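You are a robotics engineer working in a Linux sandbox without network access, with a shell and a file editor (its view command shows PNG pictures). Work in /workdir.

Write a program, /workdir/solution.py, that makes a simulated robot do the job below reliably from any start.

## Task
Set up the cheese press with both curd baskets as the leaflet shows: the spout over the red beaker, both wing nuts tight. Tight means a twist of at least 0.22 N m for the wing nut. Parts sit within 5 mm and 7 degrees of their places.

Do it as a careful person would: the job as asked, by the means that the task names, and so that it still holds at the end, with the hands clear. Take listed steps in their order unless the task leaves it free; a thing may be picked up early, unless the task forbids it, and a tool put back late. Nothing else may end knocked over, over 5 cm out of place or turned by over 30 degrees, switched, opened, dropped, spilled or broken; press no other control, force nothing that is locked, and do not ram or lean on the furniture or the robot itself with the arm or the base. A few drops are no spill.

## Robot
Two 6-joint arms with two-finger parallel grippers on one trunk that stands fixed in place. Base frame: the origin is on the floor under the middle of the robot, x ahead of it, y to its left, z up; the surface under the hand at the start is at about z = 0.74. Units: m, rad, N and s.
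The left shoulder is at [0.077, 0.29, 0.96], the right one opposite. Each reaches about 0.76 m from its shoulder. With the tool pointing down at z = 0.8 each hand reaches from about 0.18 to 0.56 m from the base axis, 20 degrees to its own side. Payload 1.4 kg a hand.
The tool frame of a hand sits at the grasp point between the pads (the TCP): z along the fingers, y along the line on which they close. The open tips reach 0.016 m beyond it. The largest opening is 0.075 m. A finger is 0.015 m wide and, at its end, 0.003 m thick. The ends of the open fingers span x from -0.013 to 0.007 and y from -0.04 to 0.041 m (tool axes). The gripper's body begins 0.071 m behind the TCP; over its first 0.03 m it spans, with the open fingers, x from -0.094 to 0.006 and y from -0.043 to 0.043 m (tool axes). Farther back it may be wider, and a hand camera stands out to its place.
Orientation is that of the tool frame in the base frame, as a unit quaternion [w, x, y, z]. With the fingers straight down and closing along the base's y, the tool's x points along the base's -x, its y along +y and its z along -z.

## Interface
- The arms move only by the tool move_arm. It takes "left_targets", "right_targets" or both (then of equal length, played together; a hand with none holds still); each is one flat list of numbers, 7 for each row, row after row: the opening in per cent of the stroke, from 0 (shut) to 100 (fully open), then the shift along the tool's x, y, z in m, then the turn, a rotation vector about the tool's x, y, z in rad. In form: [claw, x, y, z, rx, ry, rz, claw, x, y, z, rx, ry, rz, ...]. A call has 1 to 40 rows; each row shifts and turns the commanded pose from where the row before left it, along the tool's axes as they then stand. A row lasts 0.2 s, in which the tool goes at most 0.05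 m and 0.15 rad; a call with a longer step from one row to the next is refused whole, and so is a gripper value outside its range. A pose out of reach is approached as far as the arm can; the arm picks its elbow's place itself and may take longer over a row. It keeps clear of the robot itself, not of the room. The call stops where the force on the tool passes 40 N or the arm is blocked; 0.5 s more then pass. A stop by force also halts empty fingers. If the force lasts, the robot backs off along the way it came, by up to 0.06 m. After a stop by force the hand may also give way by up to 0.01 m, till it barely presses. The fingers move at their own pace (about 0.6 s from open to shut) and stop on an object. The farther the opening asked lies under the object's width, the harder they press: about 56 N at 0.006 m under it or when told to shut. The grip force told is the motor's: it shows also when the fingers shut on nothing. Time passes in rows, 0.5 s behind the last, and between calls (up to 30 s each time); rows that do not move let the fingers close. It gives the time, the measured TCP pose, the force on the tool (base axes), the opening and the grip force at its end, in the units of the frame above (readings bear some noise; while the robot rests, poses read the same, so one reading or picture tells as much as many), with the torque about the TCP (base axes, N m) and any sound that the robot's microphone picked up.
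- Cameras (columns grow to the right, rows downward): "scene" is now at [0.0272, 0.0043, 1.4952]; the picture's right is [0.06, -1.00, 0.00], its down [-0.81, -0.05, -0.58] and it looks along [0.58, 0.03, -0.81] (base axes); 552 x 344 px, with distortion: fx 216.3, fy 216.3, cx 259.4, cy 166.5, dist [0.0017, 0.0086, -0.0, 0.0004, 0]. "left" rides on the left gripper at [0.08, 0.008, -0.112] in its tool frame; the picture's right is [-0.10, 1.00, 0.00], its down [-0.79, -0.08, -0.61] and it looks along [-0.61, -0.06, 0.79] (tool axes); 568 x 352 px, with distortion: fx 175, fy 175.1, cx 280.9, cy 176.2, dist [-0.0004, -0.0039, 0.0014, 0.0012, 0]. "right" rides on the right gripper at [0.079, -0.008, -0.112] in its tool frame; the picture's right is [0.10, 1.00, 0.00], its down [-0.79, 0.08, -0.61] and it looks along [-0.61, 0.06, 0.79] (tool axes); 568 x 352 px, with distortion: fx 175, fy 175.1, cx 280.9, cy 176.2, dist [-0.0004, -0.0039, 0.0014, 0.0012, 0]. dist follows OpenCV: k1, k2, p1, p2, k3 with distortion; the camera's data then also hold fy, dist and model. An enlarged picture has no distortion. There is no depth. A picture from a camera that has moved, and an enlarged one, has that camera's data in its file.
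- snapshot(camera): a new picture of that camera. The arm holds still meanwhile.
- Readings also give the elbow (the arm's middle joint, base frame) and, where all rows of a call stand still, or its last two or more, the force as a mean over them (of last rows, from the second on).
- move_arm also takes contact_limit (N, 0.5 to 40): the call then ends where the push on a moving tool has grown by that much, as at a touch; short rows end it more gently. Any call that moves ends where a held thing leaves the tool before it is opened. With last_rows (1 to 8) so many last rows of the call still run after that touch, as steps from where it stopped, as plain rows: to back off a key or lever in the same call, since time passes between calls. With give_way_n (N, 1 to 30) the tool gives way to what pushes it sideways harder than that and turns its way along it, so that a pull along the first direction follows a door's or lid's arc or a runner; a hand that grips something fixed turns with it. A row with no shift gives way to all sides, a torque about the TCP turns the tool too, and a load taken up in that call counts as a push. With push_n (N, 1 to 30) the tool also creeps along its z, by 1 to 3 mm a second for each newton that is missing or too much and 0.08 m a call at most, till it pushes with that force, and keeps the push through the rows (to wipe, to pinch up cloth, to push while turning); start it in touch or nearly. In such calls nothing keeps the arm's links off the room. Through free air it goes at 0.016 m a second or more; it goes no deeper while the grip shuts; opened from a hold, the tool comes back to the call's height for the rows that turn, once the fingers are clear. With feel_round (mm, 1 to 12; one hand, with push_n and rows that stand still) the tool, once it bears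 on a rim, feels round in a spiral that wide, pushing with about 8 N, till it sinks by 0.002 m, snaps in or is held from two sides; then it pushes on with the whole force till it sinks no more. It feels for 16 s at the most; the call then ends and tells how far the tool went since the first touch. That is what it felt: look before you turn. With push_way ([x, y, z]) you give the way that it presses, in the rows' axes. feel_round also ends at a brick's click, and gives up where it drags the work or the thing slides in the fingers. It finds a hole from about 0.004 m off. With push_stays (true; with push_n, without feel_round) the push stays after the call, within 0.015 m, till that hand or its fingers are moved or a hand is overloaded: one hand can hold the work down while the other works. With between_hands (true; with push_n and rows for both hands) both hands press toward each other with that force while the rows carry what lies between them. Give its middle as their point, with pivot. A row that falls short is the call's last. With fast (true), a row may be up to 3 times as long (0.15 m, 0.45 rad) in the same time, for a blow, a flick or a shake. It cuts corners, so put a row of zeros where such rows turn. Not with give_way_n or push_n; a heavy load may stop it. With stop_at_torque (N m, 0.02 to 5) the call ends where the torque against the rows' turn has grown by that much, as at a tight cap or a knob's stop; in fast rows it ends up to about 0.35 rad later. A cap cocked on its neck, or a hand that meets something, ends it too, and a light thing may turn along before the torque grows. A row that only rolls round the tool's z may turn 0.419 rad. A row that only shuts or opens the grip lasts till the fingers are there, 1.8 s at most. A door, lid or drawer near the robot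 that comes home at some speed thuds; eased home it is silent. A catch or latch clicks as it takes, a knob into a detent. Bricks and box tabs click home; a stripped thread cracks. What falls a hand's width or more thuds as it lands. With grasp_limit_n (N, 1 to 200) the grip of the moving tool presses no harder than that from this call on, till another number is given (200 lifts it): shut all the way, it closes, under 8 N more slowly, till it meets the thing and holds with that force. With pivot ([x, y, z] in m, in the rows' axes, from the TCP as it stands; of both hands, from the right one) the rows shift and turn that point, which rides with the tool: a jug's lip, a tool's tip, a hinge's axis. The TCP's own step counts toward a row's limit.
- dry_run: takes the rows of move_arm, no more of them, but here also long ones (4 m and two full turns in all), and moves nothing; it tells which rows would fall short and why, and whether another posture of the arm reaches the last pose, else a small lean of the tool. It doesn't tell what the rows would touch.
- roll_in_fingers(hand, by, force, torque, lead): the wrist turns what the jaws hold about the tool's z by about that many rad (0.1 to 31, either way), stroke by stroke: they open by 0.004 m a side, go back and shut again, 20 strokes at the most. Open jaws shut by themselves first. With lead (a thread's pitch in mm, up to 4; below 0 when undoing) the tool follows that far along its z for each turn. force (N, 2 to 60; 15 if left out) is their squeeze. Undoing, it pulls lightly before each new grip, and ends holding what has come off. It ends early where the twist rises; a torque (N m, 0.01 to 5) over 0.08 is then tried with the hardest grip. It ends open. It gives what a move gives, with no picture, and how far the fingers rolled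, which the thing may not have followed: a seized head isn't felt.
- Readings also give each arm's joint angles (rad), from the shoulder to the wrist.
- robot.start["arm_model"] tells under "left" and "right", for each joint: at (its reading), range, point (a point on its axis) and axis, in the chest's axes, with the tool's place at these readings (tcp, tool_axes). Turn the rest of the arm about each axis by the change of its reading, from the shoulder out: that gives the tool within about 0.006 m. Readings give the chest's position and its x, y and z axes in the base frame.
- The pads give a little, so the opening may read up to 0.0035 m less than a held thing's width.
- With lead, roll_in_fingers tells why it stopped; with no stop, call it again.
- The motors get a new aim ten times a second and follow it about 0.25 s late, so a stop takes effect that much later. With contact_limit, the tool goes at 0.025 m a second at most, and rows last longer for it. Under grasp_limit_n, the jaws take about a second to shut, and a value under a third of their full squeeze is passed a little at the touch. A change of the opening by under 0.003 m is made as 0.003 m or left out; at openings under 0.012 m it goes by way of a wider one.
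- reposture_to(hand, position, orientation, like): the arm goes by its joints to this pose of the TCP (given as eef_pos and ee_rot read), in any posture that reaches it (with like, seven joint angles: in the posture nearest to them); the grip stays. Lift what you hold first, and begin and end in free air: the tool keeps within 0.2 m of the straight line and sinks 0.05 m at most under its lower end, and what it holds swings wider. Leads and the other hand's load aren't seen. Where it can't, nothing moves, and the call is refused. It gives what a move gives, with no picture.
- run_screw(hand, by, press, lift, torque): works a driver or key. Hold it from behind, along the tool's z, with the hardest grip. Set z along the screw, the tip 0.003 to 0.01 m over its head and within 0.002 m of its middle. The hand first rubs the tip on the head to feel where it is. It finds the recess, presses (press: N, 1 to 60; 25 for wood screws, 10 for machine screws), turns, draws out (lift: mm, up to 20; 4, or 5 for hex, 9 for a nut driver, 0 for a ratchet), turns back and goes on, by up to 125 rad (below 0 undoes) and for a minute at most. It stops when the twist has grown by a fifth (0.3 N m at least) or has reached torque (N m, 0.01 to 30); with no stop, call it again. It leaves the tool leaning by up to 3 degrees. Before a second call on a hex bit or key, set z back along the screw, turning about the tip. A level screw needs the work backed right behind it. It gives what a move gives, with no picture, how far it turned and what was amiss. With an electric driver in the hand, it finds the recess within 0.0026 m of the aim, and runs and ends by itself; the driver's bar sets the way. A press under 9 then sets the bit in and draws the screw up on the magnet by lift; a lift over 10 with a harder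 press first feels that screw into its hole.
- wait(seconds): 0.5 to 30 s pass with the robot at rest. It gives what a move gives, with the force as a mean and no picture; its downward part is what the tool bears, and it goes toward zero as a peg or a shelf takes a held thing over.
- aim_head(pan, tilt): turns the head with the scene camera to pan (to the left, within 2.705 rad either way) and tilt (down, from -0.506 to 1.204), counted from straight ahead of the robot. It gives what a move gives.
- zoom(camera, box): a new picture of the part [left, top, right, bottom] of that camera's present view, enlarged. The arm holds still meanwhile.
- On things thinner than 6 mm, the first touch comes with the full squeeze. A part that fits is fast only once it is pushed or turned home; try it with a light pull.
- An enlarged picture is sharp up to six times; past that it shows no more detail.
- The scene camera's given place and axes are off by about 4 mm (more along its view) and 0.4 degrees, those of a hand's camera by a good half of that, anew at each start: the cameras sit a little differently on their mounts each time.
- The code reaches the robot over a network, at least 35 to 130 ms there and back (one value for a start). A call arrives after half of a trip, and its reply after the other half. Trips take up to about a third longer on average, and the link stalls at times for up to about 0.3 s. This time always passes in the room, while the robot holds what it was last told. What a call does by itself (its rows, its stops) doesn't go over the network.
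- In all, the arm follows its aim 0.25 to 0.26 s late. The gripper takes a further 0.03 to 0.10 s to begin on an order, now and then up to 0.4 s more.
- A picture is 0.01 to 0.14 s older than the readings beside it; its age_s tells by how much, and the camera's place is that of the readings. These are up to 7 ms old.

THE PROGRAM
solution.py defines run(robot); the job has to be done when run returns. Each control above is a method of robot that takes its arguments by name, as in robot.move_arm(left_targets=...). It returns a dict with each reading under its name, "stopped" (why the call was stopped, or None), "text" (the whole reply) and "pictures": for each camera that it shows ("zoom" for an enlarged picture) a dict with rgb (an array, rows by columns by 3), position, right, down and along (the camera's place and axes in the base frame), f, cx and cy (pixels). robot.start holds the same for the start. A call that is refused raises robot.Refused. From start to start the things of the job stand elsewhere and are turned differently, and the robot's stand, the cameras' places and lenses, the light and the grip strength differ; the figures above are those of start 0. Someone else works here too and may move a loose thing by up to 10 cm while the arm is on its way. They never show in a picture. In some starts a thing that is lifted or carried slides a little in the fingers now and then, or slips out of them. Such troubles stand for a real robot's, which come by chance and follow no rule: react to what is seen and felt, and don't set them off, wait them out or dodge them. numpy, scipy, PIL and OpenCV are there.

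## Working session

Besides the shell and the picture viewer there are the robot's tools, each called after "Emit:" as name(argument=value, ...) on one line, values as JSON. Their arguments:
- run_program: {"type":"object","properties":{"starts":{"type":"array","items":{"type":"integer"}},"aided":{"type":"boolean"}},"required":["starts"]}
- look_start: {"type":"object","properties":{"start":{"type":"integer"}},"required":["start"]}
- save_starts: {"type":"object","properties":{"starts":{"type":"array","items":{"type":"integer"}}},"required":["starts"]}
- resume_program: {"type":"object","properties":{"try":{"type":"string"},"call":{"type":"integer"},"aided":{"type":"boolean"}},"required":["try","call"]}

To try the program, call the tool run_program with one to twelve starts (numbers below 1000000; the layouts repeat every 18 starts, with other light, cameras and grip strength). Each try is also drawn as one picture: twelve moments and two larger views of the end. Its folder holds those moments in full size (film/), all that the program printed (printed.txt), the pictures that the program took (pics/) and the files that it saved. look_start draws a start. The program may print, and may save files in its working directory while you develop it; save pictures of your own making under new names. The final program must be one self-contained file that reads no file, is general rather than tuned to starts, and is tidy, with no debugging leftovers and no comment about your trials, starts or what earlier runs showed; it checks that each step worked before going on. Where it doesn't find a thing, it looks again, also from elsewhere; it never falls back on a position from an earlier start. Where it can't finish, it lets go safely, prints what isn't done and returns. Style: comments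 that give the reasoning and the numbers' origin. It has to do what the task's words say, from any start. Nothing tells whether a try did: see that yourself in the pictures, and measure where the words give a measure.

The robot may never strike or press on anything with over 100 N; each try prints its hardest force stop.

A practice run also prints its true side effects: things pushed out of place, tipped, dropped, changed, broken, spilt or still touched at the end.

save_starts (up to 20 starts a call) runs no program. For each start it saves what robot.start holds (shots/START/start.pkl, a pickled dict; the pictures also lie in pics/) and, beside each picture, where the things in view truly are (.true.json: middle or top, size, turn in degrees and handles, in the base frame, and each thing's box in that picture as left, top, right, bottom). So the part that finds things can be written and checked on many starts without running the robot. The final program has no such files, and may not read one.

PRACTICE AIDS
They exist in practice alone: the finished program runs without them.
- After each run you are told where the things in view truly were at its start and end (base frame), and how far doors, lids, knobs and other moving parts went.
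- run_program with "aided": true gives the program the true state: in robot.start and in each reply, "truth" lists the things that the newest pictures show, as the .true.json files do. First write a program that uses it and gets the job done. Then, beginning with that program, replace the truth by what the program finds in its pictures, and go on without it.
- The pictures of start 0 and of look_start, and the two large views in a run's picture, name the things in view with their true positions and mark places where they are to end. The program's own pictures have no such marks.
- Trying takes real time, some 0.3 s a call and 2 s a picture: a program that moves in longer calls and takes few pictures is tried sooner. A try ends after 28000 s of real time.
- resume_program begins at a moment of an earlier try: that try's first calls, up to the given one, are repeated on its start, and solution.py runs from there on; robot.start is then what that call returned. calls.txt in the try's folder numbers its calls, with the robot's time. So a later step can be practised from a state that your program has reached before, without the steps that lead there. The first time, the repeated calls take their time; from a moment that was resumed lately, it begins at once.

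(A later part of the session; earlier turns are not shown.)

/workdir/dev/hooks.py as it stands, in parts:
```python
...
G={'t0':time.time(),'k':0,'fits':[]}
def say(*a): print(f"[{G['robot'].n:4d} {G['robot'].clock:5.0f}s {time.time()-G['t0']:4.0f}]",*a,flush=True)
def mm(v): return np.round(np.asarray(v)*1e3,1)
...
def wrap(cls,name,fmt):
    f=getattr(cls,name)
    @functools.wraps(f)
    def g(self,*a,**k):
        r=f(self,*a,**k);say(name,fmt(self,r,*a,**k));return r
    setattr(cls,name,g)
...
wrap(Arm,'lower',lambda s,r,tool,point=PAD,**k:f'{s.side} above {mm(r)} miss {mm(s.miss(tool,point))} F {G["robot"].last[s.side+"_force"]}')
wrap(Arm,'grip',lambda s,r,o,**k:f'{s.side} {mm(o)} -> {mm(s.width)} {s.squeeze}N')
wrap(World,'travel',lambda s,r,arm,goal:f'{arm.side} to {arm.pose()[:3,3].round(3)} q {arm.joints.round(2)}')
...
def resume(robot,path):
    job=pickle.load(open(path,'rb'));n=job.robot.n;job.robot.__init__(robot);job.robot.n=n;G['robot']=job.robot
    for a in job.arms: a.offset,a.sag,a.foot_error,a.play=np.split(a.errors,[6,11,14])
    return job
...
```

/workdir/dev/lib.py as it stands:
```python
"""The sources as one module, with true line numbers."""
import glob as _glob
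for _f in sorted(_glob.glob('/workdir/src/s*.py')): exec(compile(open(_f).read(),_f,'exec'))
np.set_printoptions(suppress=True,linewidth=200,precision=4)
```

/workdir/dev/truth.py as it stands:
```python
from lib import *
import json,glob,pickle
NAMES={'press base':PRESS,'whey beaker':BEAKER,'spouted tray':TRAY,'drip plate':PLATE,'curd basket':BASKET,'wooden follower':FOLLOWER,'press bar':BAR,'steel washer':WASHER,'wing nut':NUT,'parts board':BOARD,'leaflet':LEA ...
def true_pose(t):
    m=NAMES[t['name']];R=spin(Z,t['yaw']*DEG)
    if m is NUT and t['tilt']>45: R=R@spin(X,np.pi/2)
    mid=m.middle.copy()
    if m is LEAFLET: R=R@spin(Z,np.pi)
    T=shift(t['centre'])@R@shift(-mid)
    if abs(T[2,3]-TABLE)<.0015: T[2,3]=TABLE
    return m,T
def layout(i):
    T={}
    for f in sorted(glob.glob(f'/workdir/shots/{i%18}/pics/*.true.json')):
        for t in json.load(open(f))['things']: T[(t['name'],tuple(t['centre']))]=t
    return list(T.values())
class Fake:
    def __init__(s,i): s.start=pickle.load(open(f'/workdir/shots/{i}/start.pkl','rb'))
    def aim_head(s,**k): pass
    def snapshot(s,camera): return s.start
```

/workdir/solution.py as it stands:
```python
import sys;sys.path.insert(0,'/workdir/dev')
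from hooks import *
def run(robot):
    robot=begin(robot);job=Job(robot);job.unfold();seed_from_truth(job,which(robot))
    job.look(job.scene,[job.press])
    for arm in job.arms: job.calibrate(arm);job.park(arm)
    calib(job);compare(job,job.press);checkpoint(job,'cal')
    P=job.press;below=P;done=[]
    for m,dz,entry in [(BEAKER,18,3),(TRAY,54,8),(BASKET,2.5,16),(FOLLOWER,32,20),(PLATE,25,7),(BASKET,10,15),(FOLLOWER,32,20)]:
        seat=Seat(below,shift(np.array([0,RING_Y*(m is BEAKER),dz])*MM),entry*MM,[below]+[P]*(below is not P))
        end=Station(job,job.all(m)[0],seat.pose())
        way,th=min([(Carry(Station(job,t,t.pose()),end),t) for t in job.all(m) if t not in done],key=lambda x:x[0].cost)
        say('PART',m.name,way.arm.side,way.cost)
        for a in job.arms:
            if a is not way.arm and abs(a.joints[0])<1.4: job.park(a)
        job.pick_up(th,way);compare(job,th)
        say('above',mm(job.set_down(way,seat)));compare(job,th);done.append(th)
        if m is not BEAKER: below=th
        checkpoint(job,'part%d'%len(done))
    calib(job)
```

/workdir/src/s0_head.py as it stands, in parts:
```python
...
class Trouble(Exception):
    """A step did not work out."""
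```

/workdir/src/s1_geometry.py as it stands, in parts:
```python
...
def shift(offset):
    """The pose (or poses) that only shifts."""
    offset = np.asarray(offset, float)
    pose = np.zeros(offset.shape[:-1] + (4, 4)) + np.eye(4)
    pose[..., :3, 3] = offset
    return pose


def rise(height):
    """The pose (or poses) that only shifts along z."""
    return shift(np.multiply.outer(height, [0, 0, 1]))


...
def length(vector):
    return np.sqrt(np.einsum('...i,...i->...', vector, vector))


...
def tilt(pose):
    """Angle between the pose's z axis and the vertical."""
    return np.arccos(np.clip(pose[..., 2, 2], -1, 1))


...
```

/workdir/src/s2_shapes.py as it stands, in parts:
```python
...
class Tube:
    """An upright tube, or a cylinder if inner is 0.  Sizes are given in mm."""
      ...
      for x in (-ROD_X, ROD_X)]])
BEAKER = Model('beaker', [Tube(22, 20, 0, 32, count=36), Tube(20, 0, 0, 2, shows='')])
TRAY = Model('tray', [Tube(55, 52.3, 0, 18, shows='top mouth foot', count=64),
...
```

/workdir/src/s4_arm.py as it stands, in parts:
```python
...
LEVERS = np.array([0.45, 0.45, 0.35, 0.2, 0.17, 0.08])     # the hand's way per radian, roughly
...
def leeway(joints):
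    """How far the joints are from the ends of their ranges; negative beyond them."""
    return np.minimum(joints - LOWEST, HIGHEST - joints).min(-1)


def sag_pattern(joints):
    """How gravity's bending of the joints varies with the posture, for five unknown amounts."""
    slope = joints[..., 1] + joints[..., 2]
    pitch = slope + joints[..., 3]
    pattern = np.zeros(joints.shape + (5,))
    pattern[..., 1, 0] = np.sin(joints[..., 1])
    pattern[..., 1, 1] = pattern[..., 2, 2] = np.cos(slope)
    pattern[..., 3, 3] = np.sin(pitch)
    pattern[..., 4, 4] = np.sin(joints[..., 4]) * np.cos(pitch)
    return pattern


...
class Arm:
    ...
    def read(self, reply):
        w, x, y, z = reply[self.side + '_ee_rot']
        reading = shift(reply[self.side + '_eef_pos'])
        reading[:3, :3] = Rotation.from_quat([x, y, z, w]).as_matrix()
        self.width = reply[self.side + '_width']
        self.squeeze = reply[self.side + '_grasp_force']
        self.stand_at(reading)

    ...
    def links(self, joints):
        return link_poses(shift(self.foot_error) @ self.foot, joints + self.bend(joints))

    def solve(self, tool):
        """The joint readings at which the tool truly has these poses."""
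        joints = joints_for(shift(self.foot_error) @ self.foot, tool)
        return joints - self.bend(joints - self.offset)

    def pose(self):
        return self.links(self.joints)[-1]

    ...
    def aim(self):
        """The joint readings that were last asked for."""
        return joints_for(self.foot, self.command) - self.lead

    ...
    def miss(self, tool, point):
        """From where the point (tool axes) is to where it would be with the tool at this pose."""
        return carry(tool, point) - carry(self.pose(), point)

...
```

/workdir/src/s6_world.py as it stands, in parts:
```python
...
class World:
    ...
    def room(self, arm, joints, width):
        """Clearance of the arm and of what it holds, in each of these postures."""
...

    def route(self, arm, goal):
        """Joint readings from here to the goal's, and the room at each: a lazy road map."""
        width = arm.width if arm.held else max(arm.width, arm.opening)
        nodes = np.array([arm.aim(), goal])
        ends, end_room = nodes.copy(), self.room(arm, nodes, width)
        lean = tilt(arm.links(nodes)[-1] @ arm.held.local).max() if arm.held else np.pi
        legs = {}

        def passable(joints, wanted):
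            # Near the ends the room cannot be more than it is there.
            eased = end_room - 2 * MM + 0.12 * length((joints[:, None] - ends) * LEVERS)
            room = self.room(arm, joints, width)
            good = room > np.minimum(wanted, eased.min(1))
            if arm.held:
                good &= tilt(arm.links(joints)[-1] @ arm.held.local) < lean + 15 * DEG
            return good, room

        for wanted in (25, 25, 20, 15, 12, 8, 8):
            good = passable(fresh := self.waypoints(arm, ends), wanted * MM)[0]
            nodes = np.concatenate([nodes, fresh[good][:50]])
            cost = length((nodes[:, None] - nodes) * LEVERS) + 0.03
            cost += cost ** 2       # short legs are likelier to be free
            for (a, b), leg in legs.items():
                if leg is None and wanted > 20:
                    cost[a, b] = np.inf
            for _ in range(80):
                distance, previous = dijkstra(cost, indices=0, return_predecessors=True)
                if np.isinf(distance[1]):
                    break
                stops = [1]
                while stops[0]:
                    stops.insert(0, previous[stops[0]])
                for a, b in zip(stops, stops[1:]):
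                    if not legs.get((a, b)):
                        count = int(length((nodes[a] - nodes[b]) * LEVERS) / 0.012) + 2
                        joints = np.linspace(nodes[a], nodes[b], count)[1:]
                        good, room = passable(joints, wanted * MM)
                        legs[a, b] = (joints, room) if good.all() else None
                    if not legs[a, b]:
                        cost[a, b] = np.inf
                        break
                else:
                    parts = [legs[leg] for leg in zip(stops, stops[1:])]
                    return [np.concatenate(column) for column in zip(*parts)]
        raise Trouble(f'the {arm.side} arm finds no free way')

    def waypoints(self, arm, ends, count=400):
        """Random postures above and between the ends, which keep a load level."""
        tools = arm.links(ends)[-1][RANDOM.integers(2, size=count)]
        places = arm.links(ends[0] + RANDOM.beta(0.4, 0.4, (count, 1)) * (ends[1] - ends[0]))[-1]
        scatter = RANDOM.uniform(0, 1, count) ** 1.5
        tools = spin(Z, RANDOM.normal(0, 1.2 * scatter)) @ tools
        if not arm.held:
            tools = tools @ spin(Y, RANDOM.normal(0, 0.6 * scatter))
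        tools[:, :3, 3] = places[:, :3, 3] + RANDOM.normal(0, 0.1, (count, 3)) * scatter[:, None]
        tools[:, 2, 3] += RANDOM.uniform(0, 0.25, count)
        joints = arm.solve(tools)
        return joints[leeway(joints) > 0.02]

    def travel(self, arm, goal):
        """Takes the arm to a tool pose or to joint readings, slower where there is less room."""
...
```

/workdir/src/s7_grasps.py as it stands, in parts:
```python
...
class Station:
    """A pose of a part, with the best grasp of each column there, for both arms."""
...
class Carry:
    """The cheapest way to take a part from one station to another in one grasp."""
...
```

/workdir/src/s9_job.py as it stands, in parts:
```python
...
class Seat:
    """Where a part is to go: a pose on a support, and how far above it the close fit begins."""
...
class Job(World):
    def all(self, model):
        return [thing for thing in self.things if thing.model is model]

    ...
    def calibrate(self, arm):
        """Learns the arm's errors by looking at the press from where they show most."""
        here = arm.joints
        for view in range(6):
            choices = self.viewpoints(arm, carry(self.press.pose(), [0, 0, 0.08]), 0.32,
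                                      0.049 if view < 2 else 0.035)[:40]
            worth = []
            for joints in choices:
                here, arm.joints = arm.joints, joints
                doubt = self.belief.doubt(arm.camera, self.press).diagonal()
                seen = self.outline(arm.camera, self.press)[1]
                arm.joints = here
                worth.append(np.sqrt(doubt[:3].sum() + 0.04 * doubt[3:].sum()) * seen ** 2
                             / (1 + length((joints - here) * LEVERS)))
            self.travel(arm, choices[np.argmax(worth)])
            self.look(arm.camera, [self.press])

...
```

Emit:
run_program(starts=[1], aided=true)

```text
start 1: the program crashed; ended at 109 s after 52 calls; force stops 0; side effects: curd cup is still touched; picture: runs/011_start1/film.png
truly, at the start (base frame, m): press base middle [0.451, 0.06, 0.851], turned -175.0 degrees; whey beaker middle [0.286, 0.012, 0.756], turned -163.0 degrees; spouted tray middle [0.298, -0.145, 0.749], turned -156.0 degrees; drip plate middle [0.519, -0.15, 0.752], turned -104.0 degrees; curd basket middle [0.287, 0.241, 0.766], turned 110.0 degrees; wooden follower middle [0.28, 0.418, 0.756], turned -92.0 degrees; curd basket middle [0.487, 0.249, 0.766], turned 9.0 degrees; wooden follower middle [0.559, 0.427, 0.756], turned -32.0 degrees; press bar middle [0.548, -0.377, 0.749], turned -176.0 degrees; steel washer middle [0.36, -0.291, 0.757], turned -93.0 degrees; steel washer middle [0.407, -0.293, 0.757], turned -93.0 degrees; wing nut middle [0.492, -0.257, 0.748], turned -90.0 degrees; wing nut middle [0.312, -0.288, 0.759], turned -93.0 degrees; parts board middle [0.335, -0.289, 0.748], turned -93.0 degrees
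truly, at the end (base frame, m): press base middle [0.451, 0.06, 0.851], turned -175.0 degrees; whey beaker middle [0.282, 0.016, 0.792], turned -163.0 degrees; spouted tray middle [0.298, -0.145, 0.749], turned -156.0 degrees; drip plate middle [0.519, -0.15, 0.752], turned -104.0 degrees; curd basket middle [0.287, 0.241, 0.766], turned 110.0 degrees; wooden follower middle [0.28, 0.418, 0.756], turned -92.0 degrees; curd basket middle [0.487, 0.249, 0.766], turned 9.0 degrees; wooden follower middle [0.559, 0.427, 0.756], turned -32.0 degrees; press bar middle [0.548, -0.377, 0.749], turned -176.0 degrees; steel washer middle [0.36, -0.291, 0.757], turned -93.0 degrees; steel washer middle [0.407, -0.293, 0.757], turned -93.0 degrees; wing nut middle [0.492, -0.257, 0.748], turned -90.0 degrees; wing nut middle [0.312, -0.288, 0.759], turned -93.0 degrees; parts board middle [0.335, -0.289, 0.748], turned -93.0 degrees
78s   51]   fit 13 right press n=448 sc=0.74 d=[0.2 0.8 0.3] [ 0.2 -0.1  0.2] chi=1.4 sig=[1.8 1.8 1.2]
[  35    86s   55] travel right to [ 0.087 -0.611  1.066] q [-1.5  0.  -0.1 -0.3  0.   0. ]
[  35    86s   55] left dq [ 0.   0.4 -0.3  5.2 -0.3 -5.5] sag [ 0.3 -0.1 -0.6 -1.3 -2.1] foot [18.8 -1.1 -7.6] cam [2.5 0.  0.1] [0.2 0.2 0.1]
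[  35    86s   55] right dq [-1.   0.2  0.4  0.1  3.8  0.7] sag [ 0.1 -0.1  0.1 -0.6 -1.4] foot [ 1.2 -2.5 -1.2] cam [1.  1.5 0.4] [-0.1  0.1  0. ]
[  36    86s   55]   truth press est-true [-0.4  0.1  0.5] true [0.451, 0.06, 0.851] tilt 0 est 0.3 yaw -175.0
[  36    86s   55] CHECKPOINT cal call 36
[  36    86s   55] PART beaker left 0.6252851802574247
[  38    98s   60] travel left to [0.291 0.009 0.815] q [-1.05  0.53  0.22 -0.85  0.01 -0.99]
[  40    99s   61] settle left miss [-1.3 -1.1  0.2] 0.44
[  41    99s   62]   fit 14 left beaker n=105 sc=0.61 d=[-3.9 -1.6 -1.7] [-0.4  0.5  0. ] chi=2.5 sig=[3.  3.4 1.2]
[  42   101s   62] settle left miss [-0.6 -1.  -2.1] 0.27
[  43   101s   63]   fit 15 left beaker n=105 sc=0.57 d=[ 0.  -1.3 -0.4] [-0.2  0.1 -0. ] chi=2.9 sig=[0.4 0.5 0.6]
[  44   102s   64] settle left miss [ 0.3 -0.5 -2.5] 0.40
[  48   105s   65] lower left above -1.4 miss [ 1.2 -2.1  1.4] F [-0.4, 1.4, 0.3]
[  49   107s   66] grip left 0.0 -> 43.6 9.1N
[  51   109s   68]   fit 16 left beaker n=85 sc=0.61 d=[-1.9  1.8 -0.5] [0.  0.1 0. ] chi=1.7 sig=[1.6 1.6 2. ]
[  52   109s   69]   truth beaker est-true [-0.8 -0.2 -0.3] true [0.282, 0.016, 0.792] tilt 1 est 1.1 yaw -163.0
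Traceback (most recent call last):
  File "solution.py", line 17, in run
    say('above',mm(job.set_down(way,seat)));compare(job,th);done.append(th)
                   ~~~~~~~~~~~~^^^^^^^^^^
  File "/workdir/src/s9_job.py", line 97, in set_down
    self.travel(arm, tool(seat.entry + 0.025))
    ~~~~~~~~~~~^^^^^^^^^^^^^^^^^^^^^^^^^^^^^^^
  File "/workdir/dev/hooks.py", line 43, in g
    r=f(self,*a,**k);say(name,fmt(self,r,*a,**k));return r
  File "/workdir/src/s6_world.py", line 179, in travel
    path, room = self.route(arm, goal)
                 ~~~~~~~~~~^^^^^^^^^^^
  File "/workdir/src/s6_world.py", line 160, in route
    raise Trouble(f'the {arm.side} arm finds no free way')
lib.Trouble: the left arm finds no free way
```

```bash
cd /workdir; rm -f view/*; cat runs/011_start1/printed.txt | head -32 | cut -c1-170; cat tools/mont.py | head -20; python tools/mont.py view/a.png 3 1 runs/011_start1/fits/{001,002,009,014,015,016}.jpg
```

```text
[   9    12s    8]   fit 1 scene press n=472 sc=0.74 d=[3.3 0.1 0.4] [ 0.1 -0.1  0. ] chi=0.5 sig=[7.5 7.5 6.1]
[  10    19s   12] travel left to [0.374 0.22  0.965] q [-0.03 -0.04  0.42 -0.67 -0.68 -1.35]
[  11    19s   12]   fit 2 left press n=444 sc=0.69 d=[ 9.4  1.7 17.5] [-1.2 -1.2  3.9] chi=2.3 sig=[32.8 27.7 23.3]
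[  12    23s   14] travel left to [0.321 0.054 1.056] q [-0.74  0.11 -0.19 -0.36  0.06  0.66]
[  13    23s   15]   fit 3 left press n=456 sc=0.76 d=[  8.6 -14.2   4.6] [-1.3 -1.   0.6] chi=2.5 sig=[5.4 8.3 3.2]
[  14    26s   17] travel left to [0.355 0.091 1.027] q [-0.73  0.37 -0.42 -0.14  0.03 -0.45]
[  15    26s   18]   fit 4 left press n=494 sc=0.77 d=[0.4 1.  1.7] [-0.1  0.1  0.1] chi=1.6 sig=[2.1 2.5 1.5]
[  16    31s   21] travel left to [0.302 0.019 0.97 ] q [-1.06 -0.14  0.55 -1.06  0.61  1.58]
[  17    31s   22]   fit 5 left press n=439 sc=0.74 d=[-1.3 -1.8  1.7] [-0.3  0.   0.2] chi=2.2 sig=[2.4 2.4 1.9]
[  18    37s   25] travel left to [0.397 0.163 1.033] q [-0.42 -0.07  0.14 -0.59 -0.22 -1.26]
[  19    37s   25]   fit 6 left press n=454 sc=0.74 d=[ 0.4  0.7 -0.2] [-0.1 -0.   0.1] chi=1.3 sig=[2.1 1.8 1.3]
[  20    42s   28] travel left to [ 0.253 -0.004  0.963] q [-1.28  0.06  0.31 -0.73  0.75  1.47]
[  21    42s   29]   fit 7 left press n=445 sc=0.72 d=[ 0.6 -0.1  0.6] [-0.1  0.1  0.2] chi=1.8 sig=[1.4 2.  1.4]
[  22    48s   32] travel left to [0.097 0.587 1.059] q [ 1.5  -0.01 -0.1  -0.29 -0.    0.  ]
[  23    54s   35] travel right to [ 0.382 -0.122  1.026] q [ 0.46  0.38 -0.39 -0.19  0.13  0.1 ]
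[  24    54s   36]   fit 8 right press n=488 sc=0.71 d=[ 10.5 -17.9  -4.3] [-2.9 -1.6 -0.4] chi=1.1 sig=[36.5 32.4 20.2]
[  25    58s   38] travel right to [ 0.421 -0.078  1.055] q [ 0.6   0.4  -0.53 -0.11  0.13  1.71]
[  26    58s   39]   fit 9 right press n=452 sc=0.76 d=[4.6 4.3 2.7] [ 0.4 -0.5  0.2] chi=1.8 sig=[5.1 4.5 1.9]
[  27    64s   41] travel right to [0.29  0.067 1.022] q [ 1.11  0.48 -0.52 -0.21 -0.53 -1.39]
[  28    64s   42]   fit 10 right press n=446 sc=0.73 d=[1.7 3.4 3.5] [ 0.8 -0.6  0. ] chi=1.9 sig=[3.4 4.5 2. ]
[  29    69s   44] travel right to [ 0.462 -0.09   0.929] q [ 0.51  0.2   0.4  -1.38  0.08  0.64]
[  30    69s   45]   fit 11 right press n=396 sc=0.75 d=[2.5 0.4 0.9] [ 0.1 -0.1 -0.3] chi=1.7 sig=[2.9 2.3 1.8]
[  31    73s   47] travel right to [0.268 0.043 0.988] q [ 1.22  0.31 -0.1  -0.46 -0.73 -1.3 ]
[  32    73s   48]   fit 12 right press n=446 sc=0.74 d=[0.7 0.8 1.2] [ 0.1 -0.1  0. ] chi=0.8 sig=[1.6 2.1 1.5]
[  33    78s   50] travel right to [ 0.412 -0.065  1.011] q [ 0.63  0.37 -0.32 -0.32  0.15  1.44]
[  34    78s   51]   fit 13 right press n=448 sc=0.74 d=[0.2 0.8 0.3] [ 0.2 -0.1  0.2] chi=1.4 sig=[1.8 1.8 1.2]
[  35    86s   55] travel right to [ 0.087 -0.611  1.066] q [-1.5  0.  -0.1 -0.3  0.   0. ]
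[  35    86s   55] left dq [ 0.   0.4 -0.3  5.2 -0.3 -5.5] sag [ 0.3 -0.1 -0.6 -1.3 -2.1] foot [18.8 -1.1 -7.6] cam [2.5 0.  0.1] [0.2 0.2 0.1]
[  35    86s   55] right dq [-1.   0.2  0.4  0.1  3.8  0.7] sag [ 0.1 -0.1  0.1 -0.6 -1.4] foot [ 1.2 -2.5 -1.2] cam [1.  1.5 0.4] [-0.1  0.1  0. ]
[  36    86s   55]   truth press est-true [-0.4  0.1  0.5] true [0.451, 0.06, 0.851] tilt 0 est 0.3 yaw -175.0
[  36    86s   55] CHECKPOINT cal call 36
[  36    86s   55] PART beaker left 0.6252851802574247
import sys
from PIL import Image, ImageDraw
def mont(files,out,cols=2,scale=1.0,label=True):
    ims=[Image.open(f).convert('RGB') for f in files]
    ims=[i.resize((int(i.width*scale),int(i.height*scale)),Image.LANCZOS) for i in ims]
    w=max(i.width for i in ims);h=max(i.height for i in ims)
    rows=(len(ims)+cols-1)//cols
    M=Image.new('RGB',(w*cols,h*rows))
    for k,i in enumerate(ims):
        if label: ImageDraw.Draw(i).text((3,3),files[k].split('/')[-1],fill=(255,255,0))
        M.paste(i,((k%cols)*w,(k//cols)*h))
    M.save(out)
if __name__=='__main__':
    mont(sys.argv[4:],sys.argv[1],int(sys.argv[2]),float(sys.argv[3]))
```

View /workdir/view/a.png

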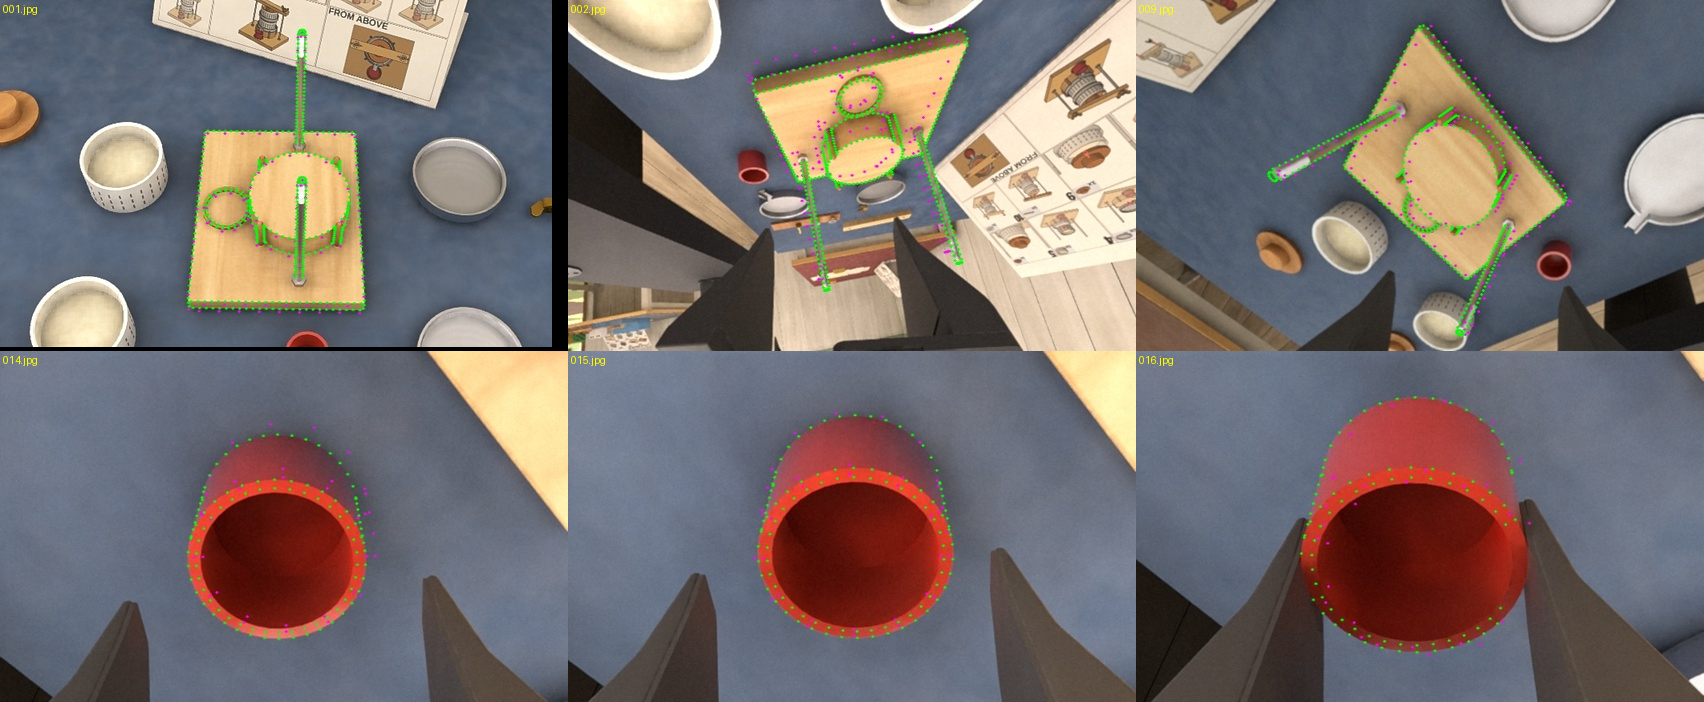

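```bash
cd /workdir; sed -n '1,3p;34,39p' runs/011_start1/calls.txt | cut -c1-150; cd src; python - <<'EOF'
s=open('s2_shapes.py').read()
s=s.replace("Tube(22, 20, 0, 32, count=36), Tube(20, 0, 0, 2, shows='')","Tube(22, 19, 0, 32, count=36), Tube(19, 0, 0, 2, shows='')")
open('s2_shapes.py','w').write(s)
s=open('s6_world.py').read()
s=s.replace('''        tools[:, 2, 3] += RANDOM.uniform(0, 0.25, count)
        joints = arm.solve(tools)
''','''        tools[:, 2, 3] += RANDOM.uniform(0, 0.25, count)
        # From a tight place the way out is mostly straight up.
        above = rise(RANDOM.uniform(0.01, 0.05) * np.arange(1, 5))[:, None] @ arm.links(ends)[-1]
        joints = arm.solve(np.concatenate([*above, tools]))
''')
open('s6_world.py','w').write(s)
s=open('../dev/hooks.py').read()
s=s.replace("*a,flush=True)","*a,file=open('log.txt','a'))")
s=s.replace("wrap(Arm,'grip'","wrap(Arm,'steer',lambda s,r,tool,point,onward=0:f'      miss {mm(s.miss(rise(onward)@tool,point))} rot {np.degrees(gap(s.pose(),tool)[3:]).round(2)} lead {mm(s.lead)}')\nwrap(Arm,'grip'")
open('../dev/hooks.py','w').write(s)
EOF
cd ..; python - <<'EOF'
s=open('solution.py').read()
a=s.index('    robot=begin');b=s.index('    P=job.press')
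open('solution.py','w').write(s[:a]+"    job=resume(robot,'/workdir/runs/011_start1/cal.pkl')\n"+s[b:])
EOF
```

```text
1 1.3 s aim_head
2 1.4 s snapshot
3 3.0 s move_arm
34 78.2 s zoom
35 86.4 s move_arm
36 86.5 s snapshot
37 95.6 s move_arm
38 97.6 s move_arm
39 98.4 s move_arm
```

Emit:
resume_program(try="011_start1", call=36, aided=true)

```text
start 1: the program crashed; ended at 87 s after 0 calls; force stops 0; side effects: none; picture: runs/012_start1/film.png
truly, at the start (base frame, m): press base middle [0.451, 0.06, 0.851], turned -175.0 degrees; whey beaker middle [0.286, 0.012, 0.756], turned -163.0 degrees; spouted tray middle [0.298, -0.145, 0.749], turned -156.0 degrees; drip plate middle [0.519, -0.15, 0.752], turned -104.0 degrees; curd basket middle [0.287, 0.241, 0.766], turned 110.0 degrees; wooden follower middle [0.28, 0.418, 0.756], turned -92.0 degrees; curd basket middle [0.487, 0.249, 0.766], turned 9.0 degrees; wooden follower middle [0.559, 0.427, 0.756], turned -32.0 degrees; press bar middle [0.548, -0.377, 0.749], turned -176.0 degrees; steel washer middle [0.36, -0.291, 0.757], turned -93.0 degrees; steel washer middle [0.407, -0.293, 0.757], turned -93.0 degrees; wing nut middle [0.492, -0.257, 0.748], turned -90.0 degrees; wing nut middle [0.312, -0.288, 0.759], turned -93.0 degrees; parts board middle [0.335, -0.289, 0.748], turned -93.0 degrees
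truly, at the end (base frame, m): press base middle [0.451, 0.06, 0.851], turned -175.0 degrees; whey beaker middle [0.286, 0.012, 0.756], turned -163.0 degrees; spouted tray middle [0.298, -0.145, 0.749], turned -156.0 degrees; drip plate middle [0.519, -0.15, 0.752], turned -104.0 degrees; curd basket middle [0.287, 0.241, 0.766], turned 110.0 degrees; wooden follower middle [0.28, 0.418, 0.756], turned -92.0 degrees; curd basket middle [0.487, 0.249, 0.766], turned 9.0 degrees; wooden follower middle [0.559, 0.427, 0.756], turned -32.0 degrees; press bar middle [0.548, -0.377, 0.749], turned -176.0 degrees; steel washer middle [0.36, -0.291, 0.757], turned -93.0 degrees; steel washer middle [0.407, -0.293, 0.757], turned -93.0 degrees; wing nut middle [0.492, -0.257, 0.748], turned -90.0 degrees; wing nut middle [0.312, -0.288, 0.759], turned -93.0 degrees
Traceback (most recent call last):
  File "solution.py", line 13, in run
    job.pick_up(th,way);compare(job,th)
    ~~~~~~~~~~~^^^^^^^^
  File "/workdir/src/s9_job.py", line 72, in pick_up
    self.travel(arm, tool(HOVER))
    ~~~~~~~~~~~^^^^^^^^^^^^^^^^^^
  File "/workdir/dev/hooks.py", line 43, in g
    r=f(self,*a,**k);say(name,fmt(self,r,*a,**k));return r
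  File "/workdir/src/s6_world.py", line 181, in travel
    path, room = self.route(arm, goal)
                 ~~~~~~~~~~^^^^^^^^^^^
  File "/workdir/src/s6_world.py", line 160, in route
    raise Trouble(f'the {arm.side} arm finds no free way')
lib.Trouble: the left arm finds no free way
```

```bash
cd /workdir/dev; cat ../runs/012_start1/log.txt; cat > t5.py <<'EOF'
from hooks import *
job=resume(Fake(1),'/workdir/runs/011_start1/cal.pkl')
th=job.all(BEAKER)[0];seat=Seat(job.press,shift(np.array([0,RING_Y,18])*MM));way=Carry(Station(job,th,th.pose()),Station(job,th,seat.pose()));arm=way.arm;print(arm.side,way.cost)
arm.opening=way.pinch.opening
goal=arm.solve(rise(HOVER)@th.pose()@way.tool)
print(job.room(arm,np.array([arm.aim(),goal]),.075),arm.aim(),goal,arm.width)
print(job.room(arm,arm.solve(rise(np.arange(10)*.02)@rise(HOVER)@th.pose()@way.tool),.075),leeway(arm.solve(rise(np.arange(10)*.02)@rise(HOVER)@th.pose()@way.tool)))
for k in range(5):
    t=time.time()
    try: p,r=job.route(arm,goal);print(len(p),r.min(),time.time()-t)
    except Trouble as e: print(e,time.time()-t)
EOF
python t5.py
```

```text
[  36    86s   42] PART beaker left 0.6252851802574247Traceback (most recent call last):
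  File "/workdir/dev/t5.py", line 2, in <module>
    job=resume(Fake(1),'/workdir/runs/011_start1/cal.pkl')
  File "/workdir/dev/hooks.py", line 73, in resume
    job=pickle.load(open(path,'rb'));n=job.robot.n;job.robot.__init__(robot);job.robot.n=n;G['robot']=job.robot
                                                   ~~~~~~~~~~~~~~~~~~^^^^^^^
  File "/workdir/dev/hooks.py", line 5, in __init__
    def __init__(s,robot): s._r=robot;s.n=0;s.start=robot.start;s.Refused=robot.Refused;s.last=robot.start;s.clock=robot.start['clock']
                                                                          ^^^^^^^^^^^^^
AttributeError: 'Fake' object has no attribute 'Refused'
```

```bash
cd /workdir/dev; sed -i 's/^class Fake:/class Fake:\n    Refused=ValueError/' truth.py; sed -i "s/,\*a,file=open('log.txt','a'))/,*a,file=G['log'],flush=True)/; s/^G={/G={'log':open('log.txt','a') if 'runs' in os.getcwd() else None,/" hooks.py; python t5.py
```

```text
left 0.6252851802574247
[0.05   0.0291] [ 1.5  0.  -0.1 -0.3  0.  -0. ] [-1.0564  0.526   0.2415 -0.8602  0.0057 -0.9954] 0.075
[0.0291 0.0416 0.0434 0.0466 0.0467 0.0469 0.0479 0.049  0.0494 0.05  ] [0.8252 0.7562 0.6858 0.6141 0.5412 0.467  0.3913 0.3136 0.2336 0.1502]
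the left arm finds no free way 2.79135799407959
the left arm finds no free way 2.6527788639068604
122 0.027488826203079672 0.18155670166015625
the left arm finds no free way 2.696464776992798
the left arm finds no free way 2.5634264945983887
```

```bash
cd /workdir/src; python - <<'EOF'
s=open('s6_world.py').read()
a=s.index('    def route(');b=s.index('    def waypoints(')
s=s[:a]+'''    def route(self, arm, goal):
        """Postures from here to the goal and the room at each, by a tree from either end."""
        width = arm.width if arm.held else max(arm.width, arm.opening)
        ends = np.array([arm.aim(), goal])
        end_room = self.room(arm, ends, width)
        lean = tilt(arm.links(ends)[-1] @ arm.held.local).max() if arm.held else None

        def passable(joints):
            # Near the ends there cannot be more room than at them.
            eased = end_room - 2 * MM + 0.12 * travel_cost(joints[:, None], ends)
            good = self.room(arm, joints, width) > np.minimum(wanted * MM, eased.min(1))
            if arm.held:
                good &= tilt(arm.links(joints)[-1] @ arm.held.local) < lean + 15 * DEG
            return good

        def between(a, b):
            return np.linspace(a, b, int(travel_cost(a, b) / 0.012) + 2)[1:]

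        def joined(a, b):
            return passable(between(a, b)[::4]).all() and passable(between(a, b)).all()

        trees = [[ends[0]]], [[ends[1]]]    # each entry is a chain of postures from that end
        for wanted in (25, 25, 18, 12, 12, 8, 8):
            fresh = self.waypoints(arm, ends)
            fresh = fresh[passable(fresh)][:40]
            for node in [goal, *fresh[travel_cost(fresh[:, None], ends).sum(1).argsort()]]:
                chains = []
                for tree in trees:
                    nearest = sorted(tree[1:], key=lambda chain: travel_cost(chain[-1], node))
                    chain = next((c for c in tree[:1] + nearest[:3] if joined(c[-1], node)), None)
                    if chain:
                        tree.append(chain + [node])
                        chains.append(chain)
                if len(chains) == 2:
                    stops = chains[0] + [node] + chains[1][::-1]
                    path = np.concatenate([between(a, b) for a, b in zip(stops, stops[1:])])
                    return path, self.room(arm, path, width)
        raise Trouble(f'the {arm.side} arm finds no free way')

'''+s[b:]
open('s6_world.py','w').write(s)
s=open('s4_arm.py').read()
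s=s.replace('''def sag_pattern(''','''def travel_cost(start, end):
    return length((end - start) * LEVERS)


def sag_pattern(''')
open('s4_arm.py','w').write(s)
s=open('s9_job.py').read()
s=s.replace("length((joints - here) * LEVERS)","travel_cost(here, joints)")
open('s9_job.py','w').write(s)
EOF
cd ../dev; python t5.py
```

```text
left 0.6252851802574247
[0.05   0.0291] [ 1.5  0.  -0.1 -0.3  0.  -0. ] [-1.0564  0.526   0.2415 -0.8602  0.0057 -0.9954] 0.075
[0.0291 0.0416 0.0434 0.0466 0.0467 0.0469 0.0479 0.049  0.0494 0.05  ] [0.8252 0.7562 0.6858 0.6141 0.5412 0.467  0.3913 0.3136 0.2336 0.1502]
121 0.025741591531052318 0.3325080871582031
114 0.026028658152226467 0.24794793128967285
126 0.028720485736509524 0.3223917484283447
128 0.029116446815677297 0.31273865699768066
129 0.027429103391018474 0.3320896625518799
```

Emit:
resume_program(try="011_start1", call=36, aided=true)

```text
start 1: the program ran to its end; ended at 414 s after 326 calls; force stops 0; side effects: none; picture: runs/013_start1/film.png
truly, at the start (base frame, m): press base middle [0.451, 0.06, 0.851], turned -175.0 degrees; whey beaker middle [0.286, 0.012, 0.756], turned -163.0 degrees; spouted tray middle [0.298, -0.145, 0.749], turned -156.0 degrees; drip plate middle [0.519, -0.15, 0.752], turned -104.0 degrees; curd basket middle [0.287, 0.241, 0.766], turned 110.0 degrees; wooden follower middle [0.28, 0.418, 0.756], turned -92.0 degrees; curd basket middle [0.487, 0.249, 0.766], turned 9.0 degrees; wooden follower middle [0.559, 0.427, 0.756], turned -32.0 degrees; press bar middle [0.548, -0.377, 0.749], turned -176.0 degrees; steel washer middle [0.36, -0.291, 0.757], turned -93.0 degrees; steel washer middle [0.407, -0.293, 0.757], turned -93.0 degrees; wing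 nut middle [0.492, -0.257, 0.748], turned -90.0 degrees; wing nut middle [0.312, -0.288, 0.759], turned -93.0 degrees; parts board middle [0.335, -0.289, 0.748], turned -93.0 degrees
truly, at the end (base frame, m): press base middle [0.451, 0.06, 0.851], turned -175.0 degrees; whey beaker middle [0.446, 0.119, 0.779], turned 36.0 degrees; spouted tray middle [0.451, 0.048, 0.807], turned -173.0 degrees; drip plate middle [0.45, 0.04, 0.867], turned -126.0 degrees; curd basket middle [0.451, 0.039, 0.828], turned -116.0 degrees; curd basket middle [0.449, 0.041, 0.892], turned -11.0 degrees; wooden follower middle [0.447, 0.041, 0.91], turned -82.0 degrees; press bar middle [0.548, -0.377, 0.749], turned -176.0 degrees; steel washer middle [0.36, -0.291, 0.757], turned -93.0 degrees; steel washer middle [0.407, -0.293, 0.757], turned -93.0 degrees; wing nut middle [0.492, -0.257, 0.748], turned -90.0 degrees; wing nut middle [0.312, -0.288, 0.759], turned -93.0 degrees; leaflet middle [0.784, 0.048, 0.873], turned -106.0 degrees; parts board middle [0.335, -0.289, 0.748], turned -93.0 degrees
```

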